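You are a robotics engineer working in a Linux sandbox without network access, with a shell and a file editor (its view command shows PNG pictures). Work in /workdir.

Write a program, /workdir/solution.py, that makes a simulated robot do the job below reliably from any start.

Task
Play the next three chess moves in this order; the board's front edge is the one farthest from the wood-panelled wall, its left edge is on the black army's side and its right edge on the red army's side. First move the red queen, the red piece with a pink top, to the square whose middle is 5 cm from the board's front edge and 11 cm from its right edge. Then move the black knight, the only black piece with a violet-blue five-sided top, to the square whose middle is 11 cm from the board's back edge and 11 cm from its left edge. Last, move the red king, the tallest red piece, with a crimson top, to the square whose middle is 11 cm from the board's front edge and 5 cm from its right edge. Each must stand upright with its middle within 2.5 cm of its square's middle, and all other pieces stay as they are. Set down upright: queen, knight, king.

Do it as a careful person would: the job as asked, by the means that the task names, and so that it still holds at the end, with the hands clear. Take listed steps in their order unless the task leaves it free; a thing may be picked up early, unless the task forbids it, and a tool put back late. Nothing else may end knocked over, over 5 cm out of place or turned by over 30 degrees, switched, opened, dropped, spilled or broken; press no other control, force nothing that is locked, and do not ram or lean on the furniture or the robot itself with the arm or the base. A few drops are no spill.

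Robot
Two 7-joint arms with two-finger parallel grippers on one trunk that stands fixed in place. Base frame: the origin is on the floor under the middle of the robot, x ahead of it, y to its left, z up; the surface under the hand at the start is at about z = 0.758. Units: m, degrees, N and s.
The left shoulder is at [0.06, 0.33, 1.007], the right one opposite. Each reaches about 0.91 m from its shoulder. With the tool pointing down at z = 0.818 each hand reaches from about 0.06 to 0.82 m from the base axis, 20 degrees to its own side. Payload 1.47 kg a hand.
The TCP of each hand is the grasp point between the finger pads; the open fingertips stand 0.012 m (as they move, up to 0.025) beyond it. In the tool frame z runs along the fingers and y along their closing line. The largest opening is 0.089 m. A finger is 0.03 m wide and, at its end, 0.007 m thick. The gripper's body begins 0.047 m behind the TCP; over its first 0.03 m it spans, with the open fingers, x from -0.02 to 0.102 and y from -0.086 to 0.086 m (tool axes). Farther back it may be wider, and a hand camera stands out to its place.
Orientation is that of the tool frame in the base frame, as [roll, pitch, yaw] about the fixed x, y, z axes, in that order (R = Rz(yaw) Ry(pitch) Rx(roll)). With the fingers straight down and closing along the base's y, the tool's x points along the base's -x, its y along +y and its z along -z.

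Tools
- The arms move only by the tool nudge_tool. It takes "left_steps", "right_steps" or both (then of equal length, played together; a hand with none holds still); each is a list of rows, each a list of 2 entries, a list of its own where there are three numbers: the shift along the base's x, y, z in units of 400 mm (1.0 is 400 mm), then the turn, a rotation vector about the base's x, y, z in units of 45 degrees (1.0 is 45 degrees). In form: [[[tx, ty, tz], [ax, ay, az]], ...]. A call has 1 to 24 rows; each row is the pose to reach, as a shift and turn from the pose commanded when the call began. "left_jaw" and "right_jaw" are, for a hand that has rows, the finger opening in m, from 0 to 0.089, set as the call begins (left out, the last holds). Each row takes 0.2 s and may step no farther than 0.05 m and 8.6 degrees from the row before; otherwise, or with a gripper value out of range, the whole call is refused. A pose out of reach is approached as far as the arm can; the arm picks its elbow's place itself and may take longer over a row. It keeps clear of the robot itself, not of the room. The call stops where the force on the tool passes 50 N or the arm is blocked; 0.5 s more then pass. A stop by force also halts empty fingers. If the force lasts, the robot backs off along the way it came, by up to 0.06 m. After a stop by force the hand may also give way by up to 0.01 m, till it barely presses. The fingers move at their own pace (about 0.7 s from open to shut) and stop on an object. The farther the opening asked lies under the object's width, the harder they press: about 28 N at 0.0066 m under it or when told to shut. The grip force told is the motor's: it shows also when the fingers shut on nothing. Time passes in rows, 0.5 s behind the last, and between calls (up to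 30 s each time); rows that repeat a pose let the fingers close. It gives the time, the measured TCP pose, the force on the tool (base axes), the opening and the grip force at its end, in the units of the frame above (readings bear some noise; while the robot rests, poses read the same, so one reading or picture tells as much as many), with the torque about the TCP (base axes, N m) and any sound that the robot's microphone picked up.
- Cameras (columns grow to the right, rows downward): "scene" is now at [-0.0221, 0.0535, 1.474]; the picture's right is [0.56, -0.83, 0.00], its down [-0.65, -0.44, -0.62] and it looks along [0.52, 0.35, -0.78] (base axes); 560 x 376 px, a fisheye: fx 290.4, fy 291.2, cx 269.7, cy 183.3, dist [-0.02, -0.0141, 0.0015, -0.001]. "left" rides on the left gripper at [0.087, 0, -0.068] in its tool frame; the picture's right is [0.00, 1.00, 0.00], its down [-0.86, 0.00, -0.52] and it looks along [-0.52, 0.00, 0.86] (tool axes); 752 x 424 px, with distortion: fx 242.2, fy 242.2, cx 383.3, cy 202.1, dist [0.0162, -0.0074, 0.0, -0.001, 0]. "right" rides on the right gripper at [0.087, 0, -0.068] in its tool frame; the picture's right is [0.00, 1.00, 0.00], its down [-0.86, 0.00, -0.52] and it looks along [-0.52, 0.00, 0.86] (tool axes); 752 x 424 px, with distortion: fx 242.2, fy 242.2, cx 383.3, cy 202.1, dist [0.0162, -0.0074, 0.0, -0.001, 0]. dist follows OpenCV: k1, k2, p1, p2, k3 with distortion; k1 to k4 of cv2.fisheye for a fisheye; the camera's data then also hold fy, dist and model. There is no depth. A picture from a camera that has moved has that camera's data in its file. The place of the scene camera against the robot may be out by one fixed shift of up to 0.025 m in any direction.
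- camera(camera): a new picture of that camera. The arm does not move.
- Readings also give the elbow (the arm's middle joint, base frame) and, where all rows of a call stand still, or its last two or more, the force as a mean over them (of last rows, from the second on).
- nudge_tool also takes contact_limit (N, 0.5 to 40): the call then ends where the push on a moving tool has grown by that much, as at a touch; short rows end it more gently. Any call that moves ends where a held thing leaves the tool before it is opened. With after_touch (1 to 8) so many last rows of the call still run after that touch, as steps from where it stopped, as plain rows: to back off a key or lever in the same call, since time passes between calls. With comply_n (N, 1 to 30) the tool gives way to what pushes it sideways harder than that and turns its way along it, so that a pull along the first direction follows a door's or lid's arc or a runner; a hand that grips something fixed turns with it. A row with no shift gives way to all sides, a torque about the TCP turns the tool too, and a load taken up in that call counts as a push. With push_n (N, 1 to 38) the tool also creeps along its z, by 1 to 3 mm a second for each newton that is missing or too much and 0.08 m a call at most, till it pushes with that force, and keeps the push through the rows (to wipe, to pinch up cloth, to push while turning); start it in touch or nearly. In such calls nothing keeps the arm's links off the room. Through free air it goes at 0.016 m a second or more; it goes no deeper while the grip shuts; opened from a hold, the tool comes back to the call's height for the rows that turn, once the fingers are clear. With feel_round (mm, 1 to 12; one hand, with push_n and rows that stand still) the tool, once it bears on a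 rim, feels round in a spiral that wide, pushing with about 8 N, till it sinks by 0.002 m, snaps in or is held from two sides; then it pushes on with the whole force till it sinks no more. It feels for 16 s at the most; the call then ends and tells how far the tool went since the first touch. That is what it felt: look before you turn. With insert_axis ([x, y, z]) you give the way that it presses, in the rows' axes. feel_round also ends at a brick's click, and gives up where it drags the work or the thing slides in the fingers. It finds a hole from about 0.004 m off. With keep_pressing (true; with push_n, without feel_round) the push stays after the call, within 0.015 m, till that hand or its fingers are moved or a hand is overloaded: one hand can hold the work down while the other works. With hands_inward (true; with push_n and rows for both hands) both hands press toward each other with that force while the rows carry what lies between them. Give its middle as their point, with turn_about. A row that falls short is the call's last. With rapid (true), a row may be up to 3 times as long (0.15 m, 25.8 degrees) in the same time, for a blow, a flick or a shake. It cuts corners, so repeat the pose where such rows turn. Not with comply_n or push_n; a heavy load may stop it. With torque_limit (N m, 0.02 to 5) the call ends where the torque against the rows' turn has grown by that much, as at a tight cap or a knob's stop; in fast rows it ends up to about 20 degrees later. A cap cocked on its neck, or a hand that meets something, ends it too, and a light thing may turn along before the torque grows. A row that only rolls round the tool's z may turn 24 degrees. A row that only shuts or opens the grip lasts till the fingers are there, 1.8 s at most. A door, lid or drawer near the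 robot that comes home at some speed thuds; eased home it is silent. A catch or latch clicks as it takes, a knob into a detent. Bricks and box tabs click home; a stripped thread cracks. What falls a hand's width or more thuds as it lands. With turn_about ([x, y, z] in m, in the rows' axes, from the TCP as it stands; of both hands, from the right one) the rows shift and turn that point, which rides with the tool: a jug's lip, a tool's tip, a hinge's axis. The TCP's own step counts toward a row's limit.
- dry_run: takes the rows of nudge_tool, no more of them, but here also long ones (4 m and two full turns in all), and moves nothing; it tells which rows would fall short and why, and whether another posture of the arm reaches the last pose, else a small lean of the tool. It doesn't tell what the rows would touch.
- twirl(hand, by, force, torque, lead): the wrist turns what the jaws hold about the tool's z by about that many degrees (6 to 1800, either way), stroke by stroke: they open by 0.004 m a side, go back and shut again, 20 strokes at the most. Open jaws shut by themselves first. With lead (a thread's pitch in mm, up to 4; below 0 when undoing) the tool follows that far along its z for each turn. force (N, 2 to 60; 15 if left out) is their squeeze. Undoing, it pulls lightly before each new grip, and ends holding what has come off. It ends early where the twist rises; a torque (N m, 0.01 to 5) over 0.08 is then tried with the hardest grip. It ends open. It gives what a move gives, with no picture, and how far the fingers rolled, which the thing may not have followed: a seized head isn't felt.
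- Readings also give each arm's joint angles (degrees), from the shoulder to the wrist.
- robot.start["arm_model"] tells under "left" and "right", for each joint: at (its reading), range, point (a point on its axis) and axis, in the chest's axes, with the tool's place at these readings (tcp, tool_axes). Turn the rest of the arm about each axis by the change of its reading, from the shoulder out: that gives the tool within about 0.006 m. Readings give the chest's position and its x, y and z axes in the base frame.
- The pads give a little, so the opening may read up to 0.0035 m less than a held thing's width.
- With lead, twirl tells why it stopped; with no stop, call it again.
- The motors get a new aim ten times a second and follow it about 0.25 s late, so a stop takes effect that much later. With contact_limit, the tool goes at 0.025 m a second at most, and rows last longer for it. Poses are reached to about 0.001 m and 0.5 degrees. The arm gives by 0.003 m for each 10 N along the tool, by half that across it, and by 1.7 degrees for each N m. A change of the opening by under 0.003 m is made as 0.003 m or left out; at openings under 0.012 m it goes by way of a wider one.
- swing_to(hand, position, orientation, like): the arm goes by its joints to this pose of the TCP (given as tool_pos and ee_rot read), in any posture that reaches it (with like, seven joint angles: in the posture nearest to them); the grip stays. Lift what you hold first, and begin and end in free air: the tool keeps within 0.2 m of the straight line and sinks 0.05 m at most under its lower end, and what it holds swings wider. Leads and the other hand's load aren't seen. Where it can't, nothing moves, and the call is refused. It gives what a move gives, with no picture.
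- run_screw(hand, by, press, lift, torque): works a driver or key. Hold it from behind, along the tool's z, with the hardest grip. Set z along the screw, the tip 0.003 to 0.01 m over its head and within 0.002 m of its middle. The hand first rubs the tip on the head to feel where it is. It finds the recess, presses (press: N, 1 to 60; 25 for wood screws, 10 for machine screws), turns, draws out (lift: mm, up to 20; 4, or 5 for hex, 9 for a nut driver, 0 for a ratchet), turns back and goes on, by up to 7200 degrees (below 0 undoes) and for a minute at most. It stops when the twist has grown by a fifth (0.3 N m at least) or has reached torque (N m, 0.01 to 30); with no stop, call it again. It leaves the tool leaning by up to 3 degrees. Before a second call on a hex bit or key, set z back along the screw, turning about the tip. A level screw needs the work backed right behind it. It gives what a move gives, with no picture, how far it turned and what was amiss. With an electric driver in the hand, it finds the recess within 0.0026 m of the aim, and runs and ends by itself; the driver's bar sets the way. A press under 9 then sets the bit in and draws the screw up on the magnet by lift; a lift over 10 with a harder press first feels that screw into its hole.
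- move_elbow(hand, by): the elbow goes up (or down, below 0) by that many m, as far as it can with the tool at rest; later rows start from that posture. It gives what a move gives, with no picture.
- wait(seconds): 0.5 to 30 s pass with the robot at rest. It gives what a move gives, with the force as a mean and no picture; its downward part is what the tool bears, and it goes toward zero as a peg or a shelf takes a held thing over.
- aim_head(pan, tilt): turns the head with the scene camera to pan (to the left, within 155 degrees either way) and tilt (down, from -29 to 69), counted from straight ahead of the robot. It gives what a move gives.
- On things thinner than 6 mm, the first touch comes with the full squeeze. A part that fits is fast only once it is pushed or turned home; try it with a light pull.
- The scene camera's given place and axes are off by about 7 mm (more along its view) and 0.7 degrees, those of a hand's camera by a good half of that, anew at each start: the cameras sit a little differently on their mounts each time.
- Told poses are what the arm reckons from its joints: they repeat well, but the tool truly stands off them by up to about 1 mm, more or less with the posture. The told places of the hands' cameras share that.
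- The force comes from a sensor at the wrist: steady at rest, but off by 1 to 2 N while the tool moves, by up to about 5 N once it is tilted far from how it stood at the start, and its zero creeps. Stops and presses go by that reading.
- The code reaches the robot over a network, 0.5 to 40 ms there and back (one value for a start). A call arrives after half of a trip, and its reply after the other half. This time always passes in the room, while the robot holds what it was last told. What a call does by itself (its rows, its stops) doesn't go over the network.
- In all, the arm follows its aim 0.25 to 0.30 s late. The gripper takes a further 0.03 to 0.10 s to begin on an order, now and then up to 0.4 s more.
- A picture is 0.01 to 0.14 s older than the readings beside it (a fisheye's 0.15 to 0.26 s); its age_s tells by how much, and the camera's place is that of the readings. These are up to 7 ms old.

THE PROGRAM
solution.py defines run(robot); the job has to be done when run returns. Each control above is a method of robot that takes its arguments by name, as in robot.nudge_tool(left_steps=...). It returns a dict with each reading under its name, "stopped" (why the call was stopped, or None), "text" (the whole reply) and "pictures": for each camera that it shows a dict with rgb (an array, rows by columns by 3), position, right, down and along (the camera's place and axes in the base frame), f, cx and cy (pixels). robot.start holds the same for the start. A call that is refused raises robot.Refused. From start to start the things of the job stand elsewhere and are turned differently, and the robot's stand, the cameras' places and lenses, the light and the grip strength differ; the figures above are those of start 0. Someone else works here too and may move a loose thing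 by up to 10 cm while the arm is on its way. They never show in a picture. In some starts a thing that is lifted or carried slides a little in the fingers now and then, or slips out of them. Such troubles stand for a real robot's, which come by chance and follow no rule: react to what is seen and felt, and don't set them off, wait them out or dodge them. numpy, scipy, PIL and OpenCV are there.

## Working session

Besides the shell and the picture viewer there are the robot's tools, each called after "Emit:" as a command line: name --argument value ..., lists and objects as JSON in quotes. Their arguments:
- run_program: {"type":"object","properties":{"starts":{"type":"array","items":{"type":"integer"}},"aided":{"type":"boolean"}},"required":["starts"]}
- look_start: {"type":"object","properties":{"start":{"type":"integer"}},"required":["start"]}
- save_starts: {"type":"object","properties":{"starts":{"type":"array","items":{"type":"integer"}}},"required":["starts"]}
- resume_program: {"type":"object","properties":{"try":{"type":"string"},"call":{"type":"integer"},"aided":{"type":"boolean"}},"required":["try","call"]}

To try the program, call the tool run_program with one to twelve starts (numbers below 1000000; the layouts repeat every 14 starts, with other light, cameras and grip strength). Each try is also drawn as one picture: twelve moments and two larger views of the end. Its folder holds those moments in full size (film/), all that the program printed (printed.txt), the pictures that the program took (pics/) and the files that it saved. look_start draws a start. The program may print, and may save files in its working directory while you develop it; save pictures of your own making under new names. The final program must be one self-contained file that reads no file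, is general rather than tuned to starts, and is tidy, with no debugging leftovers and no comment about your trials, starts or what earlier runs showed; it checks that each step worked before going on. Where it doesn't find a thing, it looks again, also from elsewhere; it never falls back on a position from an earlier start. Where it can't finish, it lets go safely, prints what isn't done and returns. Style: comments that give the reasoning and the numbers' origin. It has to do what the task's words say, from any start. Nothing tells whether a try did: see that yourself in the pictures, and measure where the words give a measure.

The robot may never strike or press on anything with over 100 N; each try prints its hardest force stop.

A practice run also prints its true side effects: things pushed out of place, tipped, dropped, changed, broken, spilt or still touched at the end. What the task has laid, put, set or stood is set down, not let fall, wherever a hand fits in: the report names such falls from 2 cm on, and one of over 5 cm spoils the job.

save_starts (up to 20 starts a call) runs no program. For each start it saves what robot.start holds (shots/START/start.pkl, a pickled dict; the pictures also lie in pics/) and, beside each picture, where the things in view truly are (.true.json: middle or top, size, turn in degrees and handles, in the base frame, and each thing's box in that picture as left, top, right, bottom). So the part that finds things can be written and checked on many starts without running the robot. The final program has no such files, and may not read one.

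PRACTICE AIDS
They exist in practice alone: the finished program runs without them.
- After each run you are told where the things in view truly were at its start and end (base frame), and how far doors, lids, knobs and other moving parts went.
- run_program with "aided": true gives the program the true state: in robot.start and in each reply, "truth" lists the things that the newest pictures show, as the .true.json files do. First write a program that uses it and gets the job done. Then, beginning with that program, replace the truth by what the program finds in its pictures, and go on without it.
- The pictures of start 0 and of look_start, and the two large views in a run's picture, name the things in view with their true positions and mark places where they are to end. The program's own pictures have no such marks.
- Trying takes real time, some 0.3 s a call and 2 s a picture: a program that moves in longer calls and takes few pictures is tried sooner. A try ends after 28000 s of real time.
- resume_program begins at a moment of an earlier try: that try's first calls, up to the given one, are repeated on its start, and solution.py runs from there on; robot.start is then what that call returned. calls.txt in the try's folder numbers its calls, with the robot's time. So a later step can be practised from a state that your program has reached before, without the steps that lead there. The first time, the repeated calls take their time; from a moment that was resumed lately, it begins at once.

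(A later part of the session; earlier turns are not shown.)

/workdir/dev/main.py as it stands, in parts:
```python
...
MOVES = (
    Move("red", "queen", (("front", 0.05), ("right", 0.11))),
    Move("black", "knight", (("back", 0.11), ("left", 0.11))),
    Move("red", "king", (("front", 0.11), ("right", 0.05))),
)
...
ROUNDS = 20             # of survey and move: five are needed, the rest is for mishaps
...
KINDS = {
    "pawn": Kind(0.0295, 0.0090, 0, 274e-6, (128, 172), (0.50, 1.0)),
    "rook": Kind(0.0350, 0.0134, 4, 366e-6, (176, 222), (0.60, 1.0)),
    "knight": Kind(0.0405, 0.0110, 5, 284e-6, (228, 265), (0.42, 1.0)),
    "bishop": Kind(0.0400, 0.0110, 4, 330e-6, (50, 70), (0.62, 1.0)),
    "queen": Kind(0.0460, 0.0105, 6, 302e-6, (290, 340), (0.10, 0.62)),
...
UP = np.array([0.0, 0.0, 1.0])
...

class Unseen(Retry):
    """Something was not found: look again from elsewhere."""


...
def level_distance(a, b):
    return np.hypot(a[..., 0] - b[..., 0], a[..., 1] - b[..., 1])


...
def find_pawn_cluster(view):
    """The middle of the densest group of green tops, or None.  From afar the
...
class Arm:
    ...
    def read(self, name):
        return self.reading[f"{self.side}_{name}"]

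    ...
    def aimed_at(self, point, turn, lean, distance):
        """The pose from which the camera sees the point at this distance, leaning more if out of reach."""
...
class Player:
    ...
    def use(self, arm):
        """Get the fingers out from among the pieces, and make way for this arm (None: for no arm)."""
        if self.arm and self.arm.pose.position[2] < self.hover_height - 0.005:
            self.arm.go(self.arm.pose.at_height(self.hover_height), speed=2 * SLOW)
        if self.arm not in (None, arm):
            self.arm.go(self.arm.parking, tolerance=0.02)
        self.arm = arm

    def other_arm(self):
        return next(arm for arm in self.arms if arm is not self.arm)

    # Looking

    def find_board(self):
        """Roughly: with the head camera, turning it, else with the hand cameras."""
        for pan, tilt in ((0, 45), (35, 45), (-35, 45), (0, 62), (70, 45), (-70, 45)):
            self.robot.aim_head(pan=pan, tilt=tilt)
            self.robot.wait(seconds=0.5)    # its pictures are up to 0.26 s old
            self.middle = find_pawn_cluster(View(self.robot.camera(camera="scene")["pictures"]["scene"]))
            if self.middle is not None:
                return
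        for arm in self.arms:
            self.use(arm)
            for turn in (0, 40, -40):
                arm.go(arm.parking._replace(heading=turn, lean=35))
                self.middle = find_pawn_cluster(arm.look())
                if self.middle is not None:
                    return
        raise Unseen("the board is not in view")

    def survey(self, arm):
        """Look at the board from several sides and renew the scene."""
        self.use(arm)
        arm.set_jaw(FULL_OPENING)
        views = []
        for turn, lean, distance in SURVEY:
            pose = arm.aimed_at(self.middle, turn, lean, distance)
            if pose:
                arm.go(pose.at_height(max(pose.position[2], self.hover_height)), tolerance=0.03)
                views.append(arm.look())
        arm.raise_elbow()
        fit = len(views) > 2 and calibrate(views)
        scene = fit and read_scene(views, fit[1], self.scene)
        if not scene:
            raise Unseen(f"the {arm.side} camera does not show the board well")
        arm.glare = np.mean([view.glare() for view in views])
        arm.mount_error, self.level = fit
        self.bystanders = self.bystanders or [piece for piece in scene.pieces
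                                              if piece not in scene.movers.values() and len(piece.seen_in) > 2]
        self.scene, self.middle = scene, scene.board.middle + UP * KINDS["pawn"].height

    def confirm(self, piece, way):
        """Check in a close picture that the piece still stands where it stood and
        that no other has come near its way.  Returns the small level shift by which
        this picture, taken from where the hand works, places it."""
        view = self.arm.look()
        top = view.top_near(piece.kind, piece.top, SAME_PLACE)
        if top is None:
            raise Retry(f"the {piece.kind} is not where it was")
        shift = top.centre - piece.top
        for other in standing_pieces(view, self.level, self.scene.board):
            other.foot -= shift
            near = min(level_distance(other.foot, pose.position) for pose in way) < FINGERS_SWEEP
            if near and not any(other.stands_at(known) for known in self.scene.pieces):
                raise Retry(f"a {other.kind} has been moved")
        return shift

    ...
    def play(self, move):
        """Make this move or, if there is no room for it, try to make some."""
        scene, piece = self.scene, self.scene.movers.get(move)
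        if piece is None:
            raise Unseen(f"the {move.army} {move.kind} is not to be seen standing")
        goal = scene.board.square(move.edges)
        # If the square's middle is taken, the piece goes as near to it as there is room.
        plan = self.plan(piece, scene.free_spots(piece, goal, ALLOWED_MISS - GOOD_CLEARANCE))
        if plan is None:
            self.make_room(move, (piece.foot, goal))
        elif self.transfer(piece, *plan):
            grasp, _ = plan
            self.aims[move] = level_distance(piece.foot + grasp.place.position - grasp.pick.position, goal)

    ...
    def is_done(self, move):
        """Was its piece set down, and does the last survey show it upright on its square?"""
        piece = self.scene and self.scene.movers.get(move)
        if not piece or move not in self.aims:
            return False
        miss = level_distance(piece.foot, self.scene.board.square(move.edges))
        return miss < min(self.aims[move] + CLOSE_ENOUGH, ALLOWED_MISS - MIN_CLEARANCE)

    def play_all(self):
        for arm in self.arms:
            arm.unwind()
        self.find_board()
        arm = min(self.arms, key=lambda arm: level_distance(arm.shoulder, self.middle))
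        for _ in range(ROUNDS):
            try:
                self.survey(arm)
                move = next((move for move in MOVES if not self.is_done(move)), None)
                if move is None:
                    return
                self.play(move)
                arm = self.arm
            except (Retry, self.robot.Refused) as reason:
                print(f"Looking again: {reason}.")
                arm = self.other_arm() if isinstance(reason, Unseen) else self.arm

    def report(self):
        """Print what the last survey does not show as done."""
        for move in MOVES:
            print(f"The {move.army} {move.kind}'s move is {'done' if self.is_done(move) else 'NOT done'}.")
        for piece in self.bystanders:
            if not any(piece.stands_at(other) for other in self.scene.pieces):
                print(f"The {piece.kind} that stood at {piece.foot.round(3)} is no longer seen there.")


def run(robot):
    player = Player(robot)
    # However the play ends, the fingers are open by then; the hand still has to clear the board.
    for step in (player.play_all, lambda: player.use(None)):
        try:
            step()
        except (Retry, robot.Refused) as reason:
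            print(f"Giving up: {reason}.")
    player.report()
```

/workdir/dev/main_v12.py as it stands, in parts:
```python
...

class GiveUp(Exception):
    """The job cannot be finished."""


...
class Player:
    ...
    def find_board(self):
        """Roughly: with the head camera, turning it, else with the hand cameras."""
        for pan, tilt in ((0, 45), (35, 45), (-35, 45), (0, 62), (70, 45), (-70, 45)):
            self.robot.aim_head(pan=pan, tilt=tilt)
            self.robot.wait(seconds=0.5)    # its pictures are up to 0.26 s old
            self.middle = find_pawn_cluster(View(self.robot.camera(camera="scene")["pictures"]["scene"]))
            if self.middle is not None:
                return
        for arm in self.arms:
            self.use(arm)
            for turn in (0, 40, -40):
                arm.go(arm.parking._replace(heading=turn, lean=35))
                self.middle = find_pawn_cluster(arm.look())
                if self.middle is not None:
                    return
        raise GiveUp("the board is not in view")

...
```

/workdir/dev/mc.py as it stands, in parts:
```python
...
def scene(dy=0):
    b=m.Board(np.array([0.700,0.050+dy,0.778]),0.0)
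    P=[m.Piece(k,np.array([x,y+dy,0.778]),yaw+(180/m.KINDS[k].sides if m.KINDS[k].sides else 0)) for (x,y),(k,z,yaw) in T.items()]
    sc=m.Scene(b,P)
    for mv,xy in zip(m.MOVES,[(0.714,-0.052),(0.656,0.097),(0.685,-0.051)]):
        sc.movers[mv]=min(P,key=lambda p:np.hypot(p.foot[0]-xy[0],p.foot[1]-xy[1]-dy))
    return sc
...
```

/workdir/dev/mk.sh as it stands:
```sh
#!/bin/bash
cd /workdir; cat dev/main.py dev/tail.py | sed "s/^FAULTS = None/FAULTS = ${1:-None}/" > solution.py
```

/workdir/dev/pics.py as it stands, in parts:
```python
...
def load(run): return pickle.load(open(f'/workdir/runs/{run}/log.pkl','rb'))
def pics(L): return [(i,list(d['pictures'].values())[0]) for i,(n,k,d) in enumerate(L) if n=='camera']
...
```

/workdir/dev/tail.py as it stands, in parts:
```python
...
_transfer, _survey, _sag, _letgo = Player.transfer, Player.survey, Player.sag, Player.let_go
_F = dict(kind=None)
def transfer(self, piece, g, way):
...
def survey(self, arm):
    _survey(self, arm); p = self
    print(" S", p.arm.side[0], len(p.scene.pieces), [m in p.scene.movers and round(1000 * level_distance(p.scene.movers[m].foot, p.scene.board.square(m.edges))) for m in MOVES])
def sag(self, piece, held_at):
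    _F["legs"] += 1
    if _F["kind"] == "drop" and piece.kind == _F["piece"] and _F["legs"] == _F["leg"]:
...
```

Emit:
run_program --starts '[0,1,2,3,4,5,6,7]'

```text
start 0: the program ran to its end; ended at 224 s after 141 calls; force stops 0; side effects: none; picture: runs/014_start0/film.png
truly, at the start (base frame, m): chess queen middle [0.714, -0.052, 0.801], turned -31.0 degrees; chess square g5 top [0.63, 0.034, 0.778], turned -90.0 degrees; chess knight middle [0.656, 0.097, 0.798], turned -78.0 degrees; chess square d4 top [0.712, 0.066, 0.778], turned -90.0 degrees; chess king middle [0.685, -0.051, 0.803], turned -48.0 degrees; chess square e7 top [0.686, -0.022, 0.778], turned -90.0 degrees; chess knight middle [0.632, -0.053, 0.798], turned -60.0 degrees; chess rook middle [0.604, -0.052, 0.795], turned -91.0 degrees; chess bishop middle [0.657, -0.05, 0.798], turned -4.0 degrees; chess pawn middle [0.628, -0.022, 0.793], turned -140.0 degrees; chess pawn middle [0.604, -0.021, 0.793], turned -98.0 degrees; chess pawn middle [0.656, -0.021, 0.793], turned -35.0 degrees; chess bishop middle [0.743, -0.052, 0.798], turned -32.0 degrees; chess knight middle [0.773, -0.05, 0.798], turned -32.0 degrees; chess pawn middle [0.741, -0.021, 0.793], turned -20.0 degrees; chess board middle [0.701, -0.013, 0.769], turned -90.0 degrees
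truly, at the end (base frame, m): chess queen middle [0.629, 0.034, 0.801], turned -32.0 degrees; chess square g5 top [0.63, 0.034, 0.778], turned -90.0 degrees; chess knight middle [0.715, 0.066, 0.798], turned -78.0 degrees; chess square d4 top [0.712, 0.066, 0.778], turned -90.0 degrees; chess king middle [0.685, -0.022, 0.803], turned -48.0 degrees; chess square e7 top [0.686, -0.022, 0.778], turned -90.0 degrees; usb lead middle [0.722, 0.357, 0.76]; clock start key middle [0.786, -0.505, 0.787], slid to -0.0 (shut 0.0, open 0.002); usb plug middle [0.573, 0.278, 0.762], turned -124.0 degrees; clock minutes key middle [0.786, -0.55, 0.787], slid to -0.0 (shut 0.0, open 0.002); clock rocker middle [0.813, -0.55, 0.787], turned to 6.0 degrees (shut -6.0, open 6.0); clock clear key middle [0.786, -0.595, 0.787], slid to -0.0 (shut 0.0, open 0.002); clock battery lid middle [0.85, -0.55, 0.787], turned to -0.0 degrees (shut 0.0, open 110.0); chess clock middle [0.82, -0.55, 0.764], turned -90.0 degrees; chess king middle [0.686, 0.154, 0.803], turned -10.0 degrees; chess rook middle [0.596, 0.148, 0.795], turned -90.0 degrees
truly, parts that move: clock start key slides from 0 (shut) to 2 (open) mm: -0 at the start, -0 to -0 on the way, -0 at the end; clock minutes key slides from 0 (shut) to 2 (open) mm: -0 at the start, -0 to -0 on the way, -0 at the end; clock rocker turns from -6 (shut) to 6 (open) degrees: 6 at the start, 6 to 6 on the way, 6 at the end; clock clear key slides from 0 (shut) to 2 (open) mm: -0 at the start, -0 to -0 on the way, -0 at the end; clock battery lid turns from 0 (shut) to 110 (open) degrees: -0 at the start, -0 to -0 on the way, -0 at the end; chess board half turns from 0 (shut) to 180 (open) degrees: 0 at the start, 0 to 0 on the way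, 0 at the end
 S l 31 [121, 66, 29]
 S r 31 [121, 66, 29]
queen 715,-52,777 r h4 l10 up19 |20.8 -1FAULT lose |down 34.5 FalseLooking again: the queen has slipped out.
 S r 31 [100, 66, 29]
queen 715,-18,777 r h37 l10 up15 |19.5 0|19.5 1|19.5 1|19.5 1|down 0.1 True S r 31 [1, 66, 29]
knight 655,97,776 l h-90 l10 up15 |20.4 -1|20.4 0|20.4 -1|down -0.2 True S l 31 [1, 1, 29]
king 686,-50,777 r h5 l5 up15 |19.5 -0|19.5 0|19.5 -0|down -0.2 True S r 31 [1, 0, 1]
The red queen's move is done.
The black knight's move is done.
The red king's move is done.

start 1: the program ran to its end; ended at 209 s after 136 calls; force stops 0; side effects: none; picture: runs/014_start1/film.png
truly, at the start (base frame, m): chess queen middle [0.714, -0.152, 0.801], turned -31.0 degrees; chess square g5 top [0.63, -0.066, 0.778], turned -90.0 degrees; chess knight middle [0.656, -0.003, 0.798], turned -78.0 degrees; chess square d4 top [0.712, -0.034, 0.778], turned -90.0 degrees; chess king middle [0.685, -0.151, 0.803], turned -48.0 degrees; chess square e7 top [0.686, -0.122, 0.778], turned -90.0 degrees; chess rook middle [0.604, -0.152, 0.795], turned -91.0 degrees; chess knight middle [0.632, -0.153, 0.798], turned -60.0 degrees; chess bishop middle [0.657, -0.15, 0.798], turned -4.0 degrees; chess pawn middle [0.604, -0.121, 0.793], turned -98.0 degrees; chess pawn middle [0.628, -0.122, 0.793], turned -140.0 degrees; chess rook middle [0.596, 0.048, 0.795], turned -90.0 degrees; chess pawn middle [0.656, -0.121, 0.793], turned -35.0 degrees; usb plug middle [0.573, 0.178, 0.762], turned -124.0 degrees; chess pawn middle [0.601, 0.02, 0.793], turned -52.0 degrees; chess bishop middle [0.743, -0.152, 0.798], turned -32.0 degrees
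truly, at the end (base frame, m): chess queen middle [0.628, -0.066, 0.801], turned -41.0 degrees; chess square g5 top [0.63, -0.066, 0.778], turned -90.0 degrees; chess knight middle [0.715, -0.033, 0.798], turned -78.0 degrees; chess square d4 top [0.712, -0.034, 0.778], turned -90.0 degrees; chess king middle [0.683, -0.123, 0.803], turned -35.0 degrees; chess square e7 top [0.686, -0.122, 0.778], turned -90.0 degrees; usb lead middle [0.722, 0.257, 0.76]; clock start key middle [0.786, -0.605, 0.787], slid to -0.0 (shut 0.0, open 0.002); chess knight middle [0.632, -0.153, 0.798], turned -60.0 degrees; chess rook middle [0.604, -0.152, 0.795], turned -91.0 degrees; chess bishop middle [0.657, -0.15, 0.798], turned -4.0 degrees; clock minutes key middle [0.786, -0.65, 0.787], slid to -0.0 (shut 0.0, open 0.002); usb plug middle [0.573, 0.178, 0.762], turned -124.0 degrees; clock rocker middle [0.813, -0.65, 0.787], turned to 6.0 degrees (shut -6.0, open 6.0); chess bishop middle [0.743, -0.152, 0.798], turned -32.0 degrees; chess pawn middle [0.628, -0.122, 0.793], turned -140.0 degrees
truly, parts that move: clock start key slides from 0 (shut) to 2 (open) mm: -0 at the start, -0 to -0 on the way, -0 at the end; clock minutes key slides from 0 (shut) to 2 (open) mm: -0 at the start, -0 to -0 on the way, -0 at the end; clock rocker turns from -6 (shut) to 6 (open) degrees: 6 at the start, 6 to 6 on the way, 6 at the end; chess board half turns from 0 (shut) to 180 (open) degrees: 0 at the start, 0 to 0 on the way, 0 at the end
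 S r 31 [121, 66, 29]
queen 714,-153,777 r h8 l0 up25 FAULT drop |down 24.9 FalseLooking again: the queen has slipped out.
 S r 31 [122, 66, 29]
queen 714,-154,778 r h-12 l0 up25 |20.9 -1|20.9 -1|20.9 -1|20.9 -0|20.9 -0|20.9 0|20.9 -0|20.9 -0|20.9 0|20.9 -0|down -0.4 True S r 31 [1, 66, 30]
knight 655,-3,777 r h87 l15 up15 |20.4 -0|20.4 0|20.4 0|down -0.1 True S r 31 [0, 1, 29]
king 684,-152,777 r h5 l0 up15 |19.7 -1|19.2 -1|19.2 -1|down 0.2 True S r 31 [0, 1, 2]
The red queen's move is done.
The black knight's move is done.
The red king's move is done.

start 2: the program ran to its end; ended at 266 s after 170 calls; force stops 0; side effects: none; picture: runs/014_start2/film.png
truly, at the start (base frame, m): chess queen middle [0.714, -0.102, 0.801], turned -31.0 degrees; chess square g5 top [0.63, -0.016, 0.778], turned -90.0 degrees; chess knight middle [0.656, 0.047, 0.798], turned -78.0 degrees; chess square d4 top [0.712, 0.016, 0.778], turned -90.0 degrees; chess king middle [0.685, -0.101, 0.803], turned -48.0 degrees; chess square e7 top [0.686, -0.072, 0.778], turned -90.0 degrees; chess rook middle [0.596, 0.098, 0.795], turned -90.0 degrees; chess pawn middle [0.601, 0.07, 0.793], turned -52.0 degrees; chess pawn middle [0.627, 0.07, 0.793], turned 60.0 degrees; usb plug middle [0.573, 0.228, 0.762], turned -124.0 degrees; chess bishop middle [0.659, 0.097, 0.798], turned 2.0 degrees; chess pawn middle [0.654, 0.072, 0.793], turned -60.0 degrees; chess king middle [0.686, 0.104, 0.803], turned -10.0 degrees; chess rook middle [0.604, -0.102, 0.795], turned -91.0 degrees; chess pawn middle [0.681, 0.071, 0.793], turned 0.0 degrees; chess knight middle [0.632, -0.103, 0.798], turned -60.0 degrees
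truly, at the end (base frame, m): chess queen middle [0.629, -0.015, 0.801], turned -32.0 degrees; chess square g5 top [0.63, -0.016, 0.778], turned -90.0 degrees; chess knight middle [0.715, 0.016, 0.798], turned -78.0 degrees; chess square d4 top [0.712, 0.016, 0.778], turned -90.0 degrees; chess king middle [0.685, -0.072, 0.803], turned -36.0 degrees; chess square e7 top [0.686, -0.072, 0.778], turned -90.0 degrees; usb lead middle [0.722, 0.307, 0.76]; usb plug middle [0.573, 0.228, 0.762], turned -124.0 degrees; clock rocker middle [0.813, -0.6, 0.787], turned to 6.0 degrees (shut -6.0, open 6.0); clock battery lid middle [0.85, -0.6, 0.787], turned to -0.0 degrees (shut 0.0, open 110.0); chess clock middle [0.82, -0.6, 0.764], turned -90.0 degrees; chess knight middle [0.632, -0.103, 0.798], turned -60.0 degrees; chess king middle [0.686, 0.104, 0.803], turned -10.0 degrees; chess rook middle [0.604, -0.102, 0.795], turned -91.0 degrees; chess bishop middle [0.657, -0.1, 0.798], turned -4.0 degrees; chess rook middle [0.596, 0.098, 0.795], turned -90.0 degrees
truly, parts that move: clock start key slides from 0 (shut) to 2 (open) mm: -0 at the start, -0 to -0 on the way, -0 at the end; clock minutes key slides from 0 (shut) to 2 (open) mm: -0 at the start, -0 to -0 on the way, -0 at the end; clock rocker turns from -6 (shut) to 6 (open) degrees: 6 at the start, 6 to 6 on the way, 6 at the end; clock clear key slides from 0 (shut) to 2 (open) mm: -0 at the start, -0 to -0 on the way, -0 at the end; clock battery lid turns from 0 (shut) to 110 (open) degrees: -0 at the start, -0 to -0 on the way, -0 at the end; chess board half turns from 0 (shut) to 180 (open) degrees: 0 at the start, 0 to 0 on the way, 0 at the end
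 S l 31 [121, 66, 29]
 S r 31 [122, 66, 30]
FAULT blocked knight to 631,-17,778 |20.4 1|20.4 -0|20.4 0|down -0.3 True
Looking again: (injected).
 S r 31 [122, 88, 30]
knight 631,-17,778 r h-8 l5 up15 |19.6 0|19.6 1|19.6 1|down -0.2 True S r 31 [122, 50, 30]
queen 714,-103,779 r h8 l5 up25 |20.7 1|20.7 1|20.7 1|20.7 0|20.7 1|down 0.1 True S r 31 [1, 50, 30]
knight 676,-18,778 r h-5 l15 up15 |19.6 0|19.6 1|19.6 1|down 0.5 True S r 31 [1, 1, 30]
king 684,-102,778 r h5 l0 up15 |19.2 -0|19.2 0|19.2 0|down 0.3 True S r 31 [1, 1, 1]
The red queen's move is done.
The black knight's move is done.
The red king's move is done.

start 3: the program ran to its end; ended at 471 s after 296 calls; force stops 0; side effects: black knight g tipped; picture: runs/014_start3/film.png
truly, at the start (base frame, m): chess queen middle [0.714, -0.052, 0.801], turned -31.0 degrees; chess square g5 top [0.63, 0.034, 0.778], turned -90.0 degrees; chess knight middle [0.656, 0.097, 0.798], turned -78.0 degrees; chess square d4 top [0.712, 0.066, 0.778], turned -90.0 degrees; chess king middle [0.685, -0.051, 0.803], turned -48.0 degrees; chess square e7 top [0.686, -0.022, 0.778], turned -90.0 degrees; chess rook middle [0.596, 0.148, 0.795], turned -90.0 degrees; chess pawn middle [0.601, 0.12, 0.793], turned -52.0 degrees; chess pawn middle [0.627, 0.12, 0.793], turned 60.0 degrees; chess bishop middle [0.659, 0.147, 0.798], turned 2.0 degrees; chess pawn middle [0.654, 0.122, 0.793], turned -60.0 degrees; usb plug middle [0.573, 0.278, 0.762], turned -124.0 degrees; chess king middle [0.686, 0.154, 0.803], turned -10.0 degrees; chess pawn middle [0.681, 0.121, 0.793], turned 0.0 degrees; chess pawn middle [0.604, -0.021, 0.793], turned -98.0 degrees; chess queen middle [0.712, 0.155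, 0.801], turned -60.0 degrees
truly, at the end (base frame, m): chess queen middle [0.63, 0.034, 0.801], turned -32.0 degrees; chess square g5 top [0.63, 0.034, 0.778], turned -90.0 degrees; chess knight middle [0.673, 0.1, 0.799], turned -85.0 degrees; chess square d4 top [0.712, 0.066, 0.778], turned -90.0 degrees; chess king middle [0.685, -0.051, 0.803], turned -48.0 degrees; chess square e7 top [0.686, -0.022, 0.778], turned -90.0 degrees; usb lead middle [0.722, 0.357, 0.76]; clock start key middle [0.786, -0.505, 0.787], slid to -0.0 (shut 0.0, open 0.002); usb plug middle [0.573, 0.278, 0.762], turned -124.0 degrees; clock minutes key middle [0.786, -0.55, 0.787], slid to -0.0 (shut 0.0, open 0.002); clock rocker middle [0.813, -0.55, 0.787], turned to 6.0 degrees (shut -6.0, open 6.0); clock battery lid middle [0.85, -0.55, 0.787], turned to -0.0 degrees (shut 0.0, open 110.0); chess clock middle [0.82, -0.55, 0.764], turned -90.0 degrees; chess king middle [0.686, 0.154, 0.803], turned -10.0 degrees; chess rook middle [0.596, 0.148, 0.795], turned -90.0 degrees; chess bishop middle [0.659, 0.147, 0.798], turned 2.0 degrees
truly, parts that move: clock start key slides from 0 (shut) to 2 (open) mm: -0 at the start, -0 to -0 on the way, -0 at the end; clock rocker turns from -6 (shut) to 6 (open) degrees: 6 at the start, 6 to 6 on the way, 6 at the end; clock clear key slides from 0 (shut) to 2 (open) mm: -0 at the start, -0 to -0 on the way, -0 at the end; clock battery lid turns from 0 (shut) to 110 (open) degrees: -0 at the start, -0 to -0 on the way, -0 at the end; chess board half turns from 0 (shut) to 180 (open) degrees: 0 at the start, 0 to 0 on the way, 0 at the end; clock minutes key slides from 0 (shut) to 2 (open) mm: -0 at the start, -0 to -0 on the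 way, -0 at the end
 S l 31 [122, 66, 29]
 S r 31 [122, 66, 30]
queen 713,-53,777 r h8 l5 up25 |20.8 0|20.8 0|20.8 1|20.8 0|20.8 0|down 0.3 True S r 31 [1, 66, 30]
knight 653,97,778 l h-90 l10 up15 |20.5 1FAULT drop |down 16.3 FalseLooking again: the knight has slipped out.
 S l 30 [1, False, 29]
Looking again: the black knight is not to be seen standing.
 S r 30 [1, False, 30]
Looking again: the black knight is not to be seen standing.
 S l 30 [1, False, 29]
Looking again: the black knight is not to be seen standing.
 S r 30 [1, False, 30]
Looking again: the black knight is not to be seen standing.
 S l 30 [1, False, 29]
Looking again: the black knight is not to be seen standing.
 S r 30 [1, False, 30]
Looking again: the black knight is not to be seen standing.
 S l 30 [1, False, 29]
Looking again: the black knight is not to be seen standing.
 S r 30 [1, False, 30]
Looking again: the black knight is not to be seen standing.
 S l 30 [1, False, 29]
Looking again: the black knight is not to be seen standing.
 S r 30 [1, False, 30]
Looking again: the black knight is not to be seen standing.
 S l 30 [1, False, 29]
Looking again: the black knight is not to be seen standing.
 S r 30 [1, False, 30]
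Looking again: the black knight is not to be seen standing.
 S l 30 [1, False, 29]
Looking again: the black knight is not to be seen standing.
 S r 30 [1, False, 30]
Looking again: the black knight is not to be seen standing.
 S l 30 [1, False, 29]
Looking again: the black knight is not to be seen standing.
 S r 30 [1, False, 30]
Looking again: the black knight is not to be seen standing.
 S l 30 [1, False, 29]
Looking again: the black knight is not to be seen standing.
The red queen's move is done.
The black knight's move is NOT done.
The red king's move is NOT done.

start 4: the program crashed; ended at 49 s after 27 calls; force stops 0; side effects: none; picture: runs/014_start4/film.png
truly, at the start (base frame, m): chess queen middle [0.714, -0.152, 0.801], turned -31.0 degrees; chess square g5 top [0.63, -0.066, 0.778], turned -90.0 degrees; chess knight middle [0.656, -0.003, 0.798], turned -78.0 degrees; chess square d4 top [0.712, -0.034, 0.778], turned -90.0 degrees; chess king middle [0.685, -0.151, 0.803], turned -48.0 degrees; chess square e7 top [0.686, -0.122, 0.778], turned -90.0 degrees; chess rook middle [0.596, 0.048, 0.795], turned -90.0 degrees; chess pawn middle [0.601, 0.02, 0.793], turned -52.0 degrees; usb plug middle [0.573, 0.178, 0.762], turned -124.0 degrees; chess pawn middle [0.627, 0.02, 0.793], turned 60.0 degrees; chess bishop middle [0.659, 0.047, 0.798], turned 2.0 degrees; chess pawn middle [0.654, 0.022, 0.793], turned -60.0 degrees; chess king middle [0.686, 0.054, 0.803], turned -10.0 degrees; chess pawn middle [0.681, 0.021, 0.793], turned 0.0 degrees; chess rook middle [0.604, -0.152, 0.795], turned -91.0 degrees; chess queen middle [0.712, 0.055, 0.801], turned -60.0 degrees
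truly, at the end (base frame, m): chess queen middle [0.715, -0.152, 0.801], turned -31.0 degrees; chess square g5 top [0.63, -0.066, 0.778], turned -90.0 degrees; chess knight middle [0.656, -0.003, 0.798], turned -78.0 degrees; chess square d4 top [0.712, -0.034, 0.778], turned -90.0 degrees; chess king middle [0.685, -0.151, 0.803], turned -48.0 degrees; chess square e7 top [0.686, -0.122, 0.778], turned -90.0 degrees; chess bishop middle [0.743, -0.152, 0.798], turned -32.0 degrees; chess pawn middle [0.741, -0.121, 0.793], turned -20.0 degrees; chess bishop middle [0.657, -0.15, 0.798], turned -4.0 degrees; chess board middle [0.701, -0.113, 0.769], turned -90.0 degrees; chess knight middle [0.773, -0.15, 0.798], turned -32.0 degrees; chess pawn middle [0.716, -0.092, 0.793], turned -96.0 degrees; chess pawn middle [0.656, -0.121, 0.793], turned -35.0 degrees; chess pawn middle [0.773, -0.118, 0.793], turned -70.0 degrees; chess knight middle [0.632, -0.153, 0.798], turned -60.0 degrees; chess rook middle [0.797, -0.15, 0.795], turned -4.0 degrees
truly, parts that move: clock start key slides from 0 (shut) to 2 (open) mm: -0 at the start, -0 to -0 on the way, -0 at the end; clock minutes key slides from 0 (shut) to 2 (open) mm: -0 at the start, -0 to -0 on the way, -0 at the end; clock rocker turns from -6 (shut) to 6 (open) degrees: 6 at the start, 6 to 6 on the way, 6 at the end
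 S r 31 [122, 66, 30]
FAULT moved queen to 690,-86,778 |down -0.2 TrueTraceback (most recent call last):
  File "<frozen runpy>", line 203, in _run_module_as_main
  File "<frozen runpy>", line 88, in _run_code
  File "solution.py", line 1092, in run
    _run(_Rec(robot))
    ~~~~^^^^^^^^^^^^^
  File "solution.py", line 1024, in run
    step()
    ~~~~^^
  File "solution.py", line 1004, in play_all
    self.play(move)
    ~~~~~~~~~^^^^^^
  File "solution.py", line 966, in play
    elif self.transfer(piece, *plan):
         ~~~~~~~~~~~~~^^^^^^^^^^^^^^
  File "solution.py", line 1051, in transfer
    _transfer(self, victim, *p); self.use(self.arm); print()
    ~~~~~~~~~^^^^^^^^^^^^^^^^^^
  File "solution.py", line 937, in transfer
    sag = max(sag, self.sag(piece, held_at))
                   ~~~~~~~~^^^^^^^^^^^^^^^^
  File "solution.py", line 1061, in sag
    _F["legs"] += 1
    ~~^^^^^^^^
KeyError: 'legs'

start 5: the program crashed; ended at 45 s after 26 calls; force stops 0; side effects: none; picture: runs/014_start5/film.png
truly, at the start (base frame, m): chess queen middle [0.714, -0.102, 0.801], turned -31.0 degrees; chess square g5 top [0.63, -0.016, 0.778], turned -90.0 degrees; chess knight middle [0.656, 0.047, 0.798], turned -78.0 degrees; chess square d4 top [0.712, 0.016, 0.778], turned -90.0 degrees; chess king middle [0.685, -0.101, 0.803], turned -48.0 degrees; chess square e7 top [0.686, -0.072, 0.778], turned -90.0 degrees; chess rook middle [0.596, 0.098, 0.795], turned -90.0 degrees; chess pawn middle [0.601, 0.07, 0.793], turned -52.0 degrees; chess pawn middle [0.627, 0.07, 0.793], turned 60.0 degrees; chess bishop middle [0.659, 0.097, 0.798], turned 2.0 degrees; usb plug middle [0.573, 0.228, 0.762], turned -124.0 degrees; chess pawn middle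 [0.654, 0.072, 0.793], turned -60.0 degrees; chess king middle [0.686, 0.104, 0.803], turned -10.0 degrees; chess rook middle [0.604, -0.102, 0.795], turned -91.0 degrees; chess pawn middle [0.681, 0.071, 0.793], turned 0.0 degrees; chess pawn middle [0.604, -0.071, 0.793], turned -98.0 degrees
truly, at the end (base frame, m): chess square g5 top [0.63, -0.016, 0.778], turned -90.0 degrees; chess knight middle [0.656, 0.046, 0.798], turned -79.0 degrees; chess square d4 top [0.712, 0.016, 0.778], turned -90.0 degrees; chess king middle [0.685, -0.101, 0.803], turned -48.0 degrees; chess square e7 top [0.686, -0.072, 0.778], turned -90.0 degrees; chess pawn middle [0.654, 0.072, 0.793], turned -60.0 degrees; chess pawn middle [0.681, 0.071, 0.793], turned 0.0 degrees; chess pawn middle [0.627, 0.07, 0.793], turned 60.0 degrees; chess bishop middle [0.659, 0.097, 0.798], turned 2.0 degrees; chess pawn middle [0.708, 0.07, 0.793], turned 30.0 degrees; chess pawn middle [0.601, 0.07, 0.793], turned -52.0 degrees; chess king middle [0.686, 0.104, 0.803], turned -10.0 degrees; chess board half middle [0.707, 0.066, 0.773], turned to 0.0 degrees (shut 0.0, open 180.0); chess rook middle [0.596, 0.098, 0.795], turned -90.0 degrees; chess queen middle [0.712, 0.105, 0.801], turned -60.0 degrees; chess pawn middle [0.739, 0.072, 0.793], turned -10.0 degrees
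truly, parts that move: clock start key slides from 0 (shut) to 2 (open) mm: -0 at the start, -0 to -0 on the way, -0 at the end; clock minutes key slides from 0 (shut) to 2 (open) mm: -0 at the start, -0 to -0 on the way, -0 at the end; clock rocker turns from -6 (shut) to 6 (open) degrees: 6 at the start, 6 to 6 on the way, 6 at the end; clock clear key slides from 0 (shut) to 2 (open) mm: -0 at the start, -0 to -0 on the way, -0 at the end; clock battery lid turns from 0 (shut) to 110 (open) degrees: -0 at the start, -0 to -0 on the way, -0 at the end; chess board half turns from 0 (shut) to 180 (open) degrees: 0 at the start, 0 to 0 on the way, 0 at the end
 S r 31 [121, 66, 29]
FAULT blocked knight to 629,-19,779 |down -0.2 TrueTraceback (most recent call last):
  File "<frozen runpy>", line 203, in _run_module_as_main
  File "<frozen runpy>", line 88, in _run_code
  File "solution.py", line 1092, in run
    _run(_Rec(robot))
    ~~~~^^^^^^^^^^^^^
  File "solution.py", line 1024, in run
    step()
    ~~~~^^
  File "solution.py", line 1004, in play_all
    self.play(move)
    ~~~~~~~~~^^^^^^
  File "solution.py", line 966, in play
    elif self.transfer(piece, *plan):
         ~~~~~~~~~~~~~^^^^^^^^^^^^^^
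  File "solution.py", line 1051, in transfer
    _transfer(self, victim, *p); self.use(self.arm); print()
    ~~~~~~~~~^^^^^^^^^^^^^^^^^^
  File "solution.py", line 937, in transfer
    sag = max(sag, self.sag(piece, held_at))
                   ~~~~~~~~^^^^^^^^^^^^^^^^
  File "solution.py", line 1061, in sag
    _F["legs"] += 1
    ~~^^^^^^^^
KeyError: 'legs'

start 6: the program ran to its end; ended at 237 s after 148 calls; force stops 0; side effects: none; picture: runs/014_start6/film.png
truly, at the start (base frame, m): chess queen middle [0.714, -0.052, 0.801], turned -31.0 degrees; chess square g5 top [0.63, 0.034, 0.778], turned -90.0 degrees; chess knight middle [0.656, 0.097, 0.798], turned -78.0 degrees; chess square d4 top [0.712, 0.066, 0.778], turned -90.0 degrees; chess king middle [0.685, -0.051, 0.803], turned -48.0 degrees; chess square e7 top [0.686, -0.022, 0.778], turned -90.0 degrees; chess rook middle [0.596, 0.148, 0.795], turned -90.0 degrees; chess pawn middle [0.601, 0.12, 0.793], turned -52.0 degrees; usb plug middle [0.573, 0.278, 0.762], turned -124.0 degrees; chess pawn middle [0.627, 0.12, 0.793], turned 60.0 degrees; chess bishop middle [0.659, 0.147, 0.798], turned 2.0 degrees; chess pawn middle [0.654, 0.122, 0.793], turned -60.0 degrees; chess king middle [0.686, 0.154, 0.803], turned -10.0 degrees; chess pawn middle [0.681, 0.121, 0.793], turned 0.0 degrees; chess queen middle [0.712, 0.155, 0.801], turned -60.0 degrees; chess pawn middle [0.708, 0.12, 0.793], turned 30.0 degrees
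truly, at the end (base frame, m): chess queen middle [0.63, 0.035, 0.801], turned -32.0 degrees; chess square g5 top [0.63, 0.034, 0.778], turned -90.0 degrees; chess knight middle [0.714, 0.066, 0.798], turned -78.0 degrees; chess square d4 top [0.712, 0.066, 0.778], turned -90.0 degrees; chess king middle [0.685, -0.022, 0.803], turned -47.0 degrees; chess square e7 top [0.686, -0.022, 0.778], turned -90.0 degrees; usb lead middle [0.722, 0.357, 0.76]; usb plug middle [0.573, 0.278, 0.762], turned -124.0 degrees; clock rocker middle [0.813, -0.55, 0.787], turned to 6.0 degrees (shut -6.0, open 6.0); clock battery lid middle [0.85, -0.55, 0.787], turned to -0.0 degrees (shut 0.0, open 110.0); chess clock middle [0.82, -0.55, 0.764], turned -90.0 degrees; chess king middle [0.686, 0.154, 0.803], turned -10.0 degrees; chess bishop middle [0.659, 0.147, 0.798], turned 2.0 degrees; chess rook middle [0.596, 0.148, 0.795], turned -90.0 degrees; chess queen middle [0.712, 0.155, 0.801], turned -60.0 degrees; chess bishop middle [0.735, 0.151, 0.798], turned 10.0 degrees
truly, parts that move: clock start key slides from 0 (shut) to 2 (open) mm: -0 at the start, -0 to -0 on the way, -0 at the end; clock minutes key slides from 0 (shut) to 2 (open) mm: -0 at the start, -0 to -0 on the way, -0 at the end; clock rocker turns from -6 (shut) to 6 (open) degrees: 6 at the start, 6 to 6 on the way, 6 at the end; clock clear key slides from 0 (shut) to 2 (open) mm: -0 at the start, -0 to -0 on the way, -0 at the end; clock battery lid turns from 0 (shut) to 110 (open) degrees: -0 at the start, -0 to -0 on the way, -0 at the end; chess board half turns from 0 (shut) to 180 (open) degrees: 0 at the start, 0 to 0 on the way, 0 at the end
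 S l 31 [121, 66, 29]
 S r 31 [122, 66, 30]
queen 713,-52,778 r h8 l5 up25 |20.9 0|20.9 0|20.9 0|20.9 -0|20.9 -0|down -0.5 True S r 31 [2, 66, 30]
FAULT moved knight to 737,77,778 |20.2 1|20.2 1|20.2 -0|20.2 -1|down 0.2 True
knight 653,99,778 l h-90 l10 up15 Looking again: the knight is not where it was.
 S l 31 [2, 26, 29]
knight 735,78,776 l h-65 l10 up15 |20.5 0|20.5 -0|down 0.7 True S l 31 [2, 0, 29]
king 683,-51,777 r h5 l5 up15 |19.4 -1|19.4 1|19.4 0|down 0.4 True S r 31 [2, 0, 0]
The red queen's move is done.
The black knight's move is done.
The red king's move is done.

start 7: the program crashed; ended at 44 s after 26 calls; force stops 0; side effects: none; picture: runs/014_start7/film.png
truly, at the start (base frame, m): chess queen middle [0.714, -0.152, 0.801], turned -31.0 degrees; chess square g5 top [0.63, -0.066, 0.778], turned -90.0 degrees; chess knight middle [0.656, -0.003, 0.798], turned -78.0 degrees; chess square d4 top [0.712, -0.034, 0.778], turned -90.0 degrees; chess king middle [0.685, -0.151, 0.803], turned -48.0 degrees; chess square e7 top [0.686, -0.122, 0.778], turned -90.0 degrees; usb plug middle [0.573, 0.178, 0.762], turned -124.0 degrees; chess rook middle [0.596, 0.048, 0.795], turned -90.0 degrees; chess pawn middle [0.601, 0.02, 0.793], turned -52.0 degrees; chess bishop middle [0.659, 0.047, 0.798], turned 2.0 degrees; chess pawn middle [0.627, 0.02, 0.793], turned 60.0 degrees; chess king middle [0.686, 0.054, 0.803], turned -10.0 degrees; chess pawn middle [0.654, 0.022, 0.793], turned -60.0 degrees; chess rook middle [0.604, -0.152, 0.795], turned -91.0 degrees; chess queen middle [0.712, 0.056, 0.801], turned -60.0 degrees; chess knight middle [0.632, -0.153, 0.798], turned -60.0 degrees
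truly, at the end (base frame, m): chess queen middle [0.715, -0.152, 0.801], turned -32.0 degrees; chess square g5 top [0.63, -0.066, 0.778], turned -90.0 degrees; chess knight middle [0.656, -0.003, 0.798], turned -78.0 degrees; chess square d4 top [0.712, -0.034, 0.778], turned -90.0 degrees; chess king middle [0.685, -0.151, 0.803], turned -48.0 degrees; chess square e7 top [0.686, -0.122, 0.778], turned -90.0 degrees; chess bishop middle [0.743, -0.151, 0.798], turned -32.0 degrees; chess pawn middle [0.741, -0.121, 0.793], turned -20.0 degrees; chess knight middle [0.773, -0.149, 0.798], turned -32.0 degrees; chess bishop middle [0.657, -0.15, 0.798], turned -4.0 degrees; chess board middle [0.701, -0.113, 0.769], turned -90.0 degrees; chess pawn middle [0.716, -0.092, 0.793], turned -96.0 degrees; chess pawn middle [0.656, -0.121, 0.793], turned -35.0 degrees; chess pawn middle [0.773, -0.118, 0.793], turned -70.0 degrees; chess rook middle [0.797, -0.15, 0.795], turned -4.0 degrees; chess knight middle [0.632, -0.153, 0.798], turned -60.0 degrees
truly, parts that move: clock start key slides from 0 (shut) to 2 (open) mm: -0 at the start, -0 to -0 on the way, -0 at the end; clock minutes key slides from 0 (shut) to 2 (open) mm: -0 at the start, -0 to -0 on the way, -0 at the end; clock rocker turns from -6 (shut) to 6 (open) degrees: 6 at the start, 6 to 6 on the way, 6 at the end
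 S r 31 [121, 66, 29]
FAULT moved queen to 728,-242,758 |down 20.7 TrueTraceback (most recent call last):
  File "<frozen runpy>", line 203, in _run_module_as_main
  File "<frozen runpy>", line 88, in _run_code
  File "solution.py", line 1092, in run
    _run(_Rec(robot))
    ~~~~^^^^^^^^^^^^^
  File "solution.py", line 1024, in run
    step()
    ~~~~^^
  File "solution.py", line 1004, in play_all
    self.play(move)
    ~~~~~~~~~^^^^^^
  File "solution.py", line 966, in play
    elif self.transfer(piece, *plan):
         ~~~~~~~~~~~~~^^^^^^^^^^^^^^
  File "solution.py", line 1051, in transfer
    _transfer(self, victim, *p); self.use(self.arm); print()
    ~~~~~~~~~^^^^^^^^^^^^^^^^^^
  File "solution.py", line 937, in transfer
    sag = max(sag, self.sag(piece, held_at))
                   ~~~~~~~~^^^^^^^^^^^^^^^^
  File "solution.py", line 1061, in sag
    _F["legs"] += 1
    ~~^^^^^^^^
KeyError: 'legs'
```

```bash
cd /workdir && sed -i 's/^_F = dict(kind=None)/_F = dict(kind=None, legs=0)/' dev/tail.py && cat dev/pics.py && python - <<'EOF'
import pickle
L=pickle.load(open('runs/014_start3/log.pkl','rb'))
for i,(n,k,d) in enumerate(L):
    if 60<i<96: print(i,n,k.get('camera',''),k.get('left_jaw',''),d['left_tool_pos'],d['left_width'],d['stopped'])
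EOF
```

```text
import sys,pickle,cv2,numpy as np
sys.path.insert(0,'/workdir/dev')
def load(run): return pickle.load(open(f'/workdir/runs/{run}/log.pkl','rb'))
def pics(L): return [(i,list(d['pictures'].values())[0]) for i,(n,k,d) in enumerate(L) if n=='camera']
if __name__=='__main__':
    L=load(sys.argv[1]); P=pics(L); idx=[int(a) for a in sys.argv[2:]]
    ims=[]
    for i in idx:
        im=cv2.resize(np.asarray(P[i][1]['rgb'])[100:424,200:570],None,fx=1.3,fy=1.3,interpolation=cv2.INTER_CUBIC).copy()
        cv2.putText(im,f'{i} call {P[i][0]}',(5,20),0,0.6,(255,255,0),2); ims.append(im)
    while len(ims)%3: ims.append(ims[0]*0)
    cv2.imwrite('/tmp/show.png',np.vstack([np.hstack(ims[i:i+3]) for i in range(0,len(ims),3)])[:,:,::-1])
61 nudge_tool   [0.6202, 0.429, 1.0518] 0.089 None
62 nudge_tool  0.03 [0.6202, 0.4291, 1.0518] 0.0294 None
63 nudge_tool   [0.6534, 0.0927, 0.8729] 0.0294 NoneTraceback (most recent call last):
  File "<stdin>", line 4, in <module>
KeyError: 'left_tool_pos'
```

```bash
cd /workdir && python - <<'EOF'
import pickle,sys
sys.path.insert(0,'dev')
from pics import *
L=load('014_start3')
for i,(n,k,d) in enumerate(L):
    if 63<i<80 and n!='camera': print(i,n,k.get('left_jaw',''),d['left_tool_pos'],d['left_width'],d['stopped'])
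print([(j,i) for j,(i,p) in enumerate(pics(L)) if 60<i<105])
EOF
python dev/pics.py 014_start3 24 25 26 28 30 31
```

```text
65 nudge_tool  [0.6545, 0.0933, 0.8213] 0.0294 None
67 nudge_tool 0.0 [0.6545, 0.0933, 0.8215] 0.0205 None
68 nudge_tool  [0.6547, 0.0932, 0.8352] 0.0205 None
70 nudge_tool  [0.6803, 0.0777, 0.8369] 0.0205 None
71 nudge_tool 0.03 [0.6803, 0.0778, 0.8369] 0.0301 None
72 nudge_tool 0.0 [0.6803, 0.0778, 0.837] 0.0 None
73 nudge_tool 0.03 [0.6803, 0.0778, 0.837] 0.0301 None
74 nudge_tool  [0.6806, 0.0779, 0.8735] 0.0301 None
75 nudge_tool 0.089 [0.6806, 0.0779, 0.8735] 0.0883 None
76 nudge_tool  [0.6158, 0.0863, 1.0867] 0.0883 None
78 nudge_tool  [0.6469, 0.0124, 0.9637] 0.0883 None
[(23, 64), (24, 66), (25, 69), (26, 77), (27, 79), (28, 81), (29, 83), (30, 85), (31, 90), (32, 92), (33, 94), (34, 96), (35, 98), (36, 103)]
```

View /tmp/show.png

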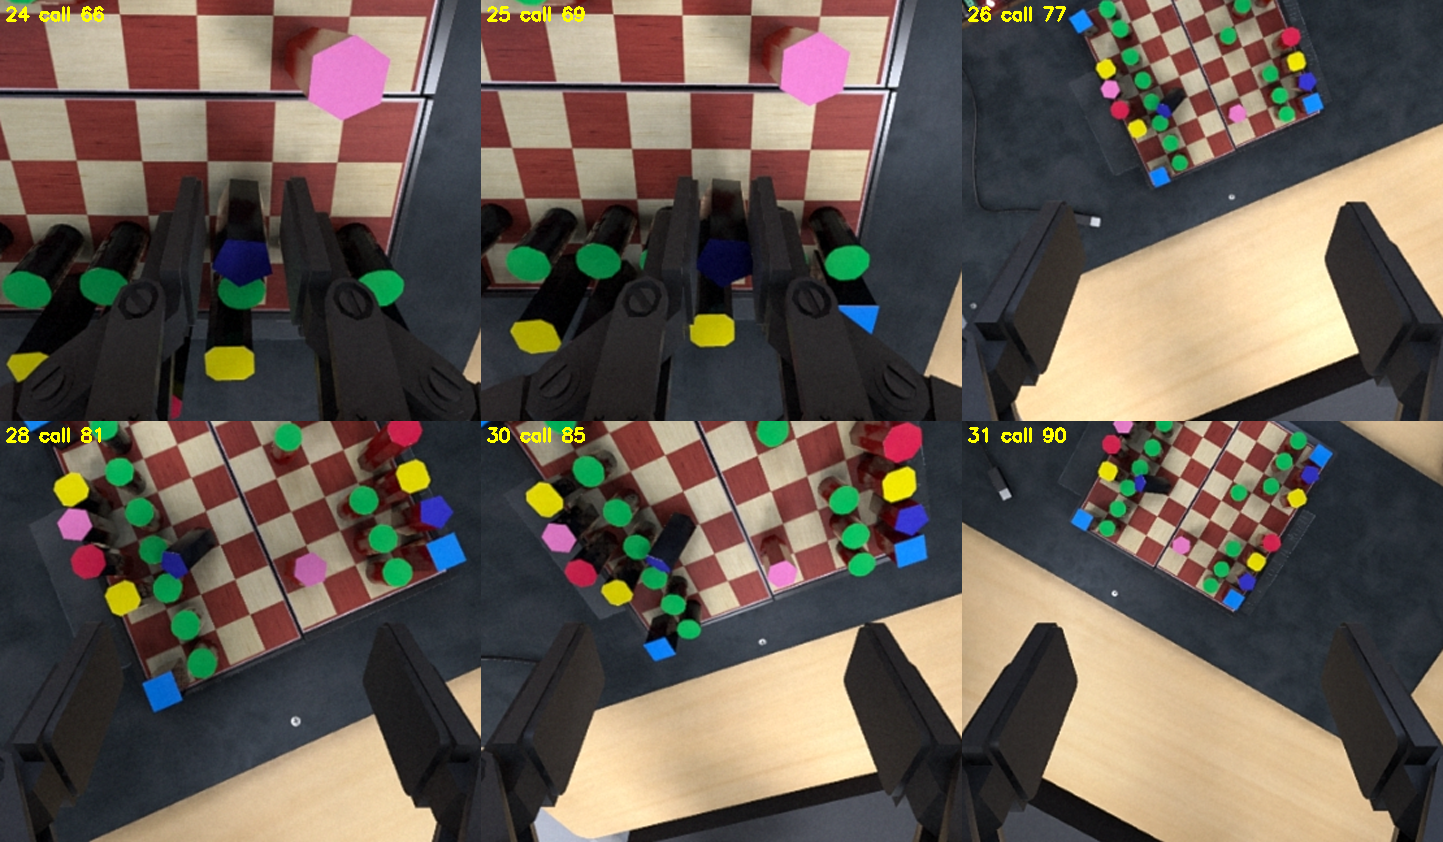

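```bash
cd /workdir && python - <<'EOF'
s=open('dev/main.py').read()
def rep(a,b):
    global s
    assert s.count(a)==1,(s.count(a),a)
    s=s.replace(a,b)
rep('''class Unseen(Retry):
    """Something was not found: look again from elsewhere."""
''','''class GiveUp(Exception):
    """The job cannot be finished."""
''')
rep('raise Unseen("the board is not in view")','raise GiveUp("the board is not in view")')
rep('''    def other_arm(self):
        return next(arm for arm in self.arms if arm is not self.arm)

''','')
rep('''    def survey(self, arm):
        """Look at the board from several sides and renew the scene."""
        self.use(arm)
''','''    def survey(self, arm, aside):
        """Look at the board from several sides, all turned by aside, and renew the scene.  Returns whether that worked."""
        self.use(arm)
''')
rep("arm.aimed_at(self.middle, turn, lean, distance)","arm.aimed_at(self.middle, turn + aside, lean, distance)")
rep('''            raise Unseen(f"the {arm.side} camera does not show the board well")
''','''            middle = find_pawn_cluster(views[0]) if views else None     # the first view is the widest
            self.middle = self.middle if middle is None else middle
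            return False
''')
rep('''scene.board.middle + UP * KINDS["pawn"].height

''','''scene.board.middle + UP * KINDS["pawn"].height
        return True

    def next_move(self):
        """The first move that a fresh survey does not show as done, or None.  If its
        piece is not found, the other hand looks, and then both look from other sides."""
        missing = "the board"
        arms = sorted(self.arms, key=lambda arm: (arm is not self.arm, level_distance(arm.shoulder, self.middle)))
        for arm, aside in zip(2 * arms, (0, 0, 30, -30)):      # half the angle between the views
            if self.survey(arm, aside):
                move = next((move for move in MOVES if not self.is_done(move)), None)
                if move is None or move in self.scene.movers:
                    return move
                missing = f"the {move.army} {move.kind}"
        raise GiveUp(f"{missing} is not to be seen standing")

''')
rep('''        scene, piece = self.scene, self.scene.movers.get(move)
        if piece is None:
            raise Unseen(f"the {move.army} {move.kind} is not to be seen standing")
''','''        scene, piece = self.scene, self.scene.movers[move]
''')
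i=s.index("        arm = min(self.arms, key=lambda arm: level_distance(arm.shoulder, self.middle))\n        for _ in range(ROUNDS)")
j=s.index("    def report(self):")
s=s[:i]+'''        for _ in range(ROUNDS):
            try:
                move = self.next_move()
                if move is None:
                    return
                self.play(move)
            except (Retry, self.robot.Refused) as reason:
                print(f"Looking again: {reason}.")
        raise GiveUp("too many attempts")

'''+s[j:]
rep('''        except (Retry, robot.Refused) as reason:
            print(f"Giving up''','''        except (GiveUp, Retry, robot.Refused) as reason:
            print(f"Giving up''')
open('dev/main.py','w').write(s)
s=open('dev/tail.py').read()
rep('''def survey(self, arm):
    _survey(self, arm); p = self
''','''def survey(self, arm, aside):
    p = self
    if not _survey(self, arm, aside): print(" S failed", arm.side, aside); return False
''')
rep('''for m in MOVES])
def sag''','''for m in MOVES])
    return True
def sag''')
open('dev/tail.py','w').write(s)
EOF
awk 'length>120' dev/main.py; dev/mk.sh '["lose","lose","drop","moved","moved","moved","blocked"]'; python -c "import solution"
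```

```text
        """Look at the board from several sides, all turned by aside, and renew the scene.  Returns whether that worked."""
```

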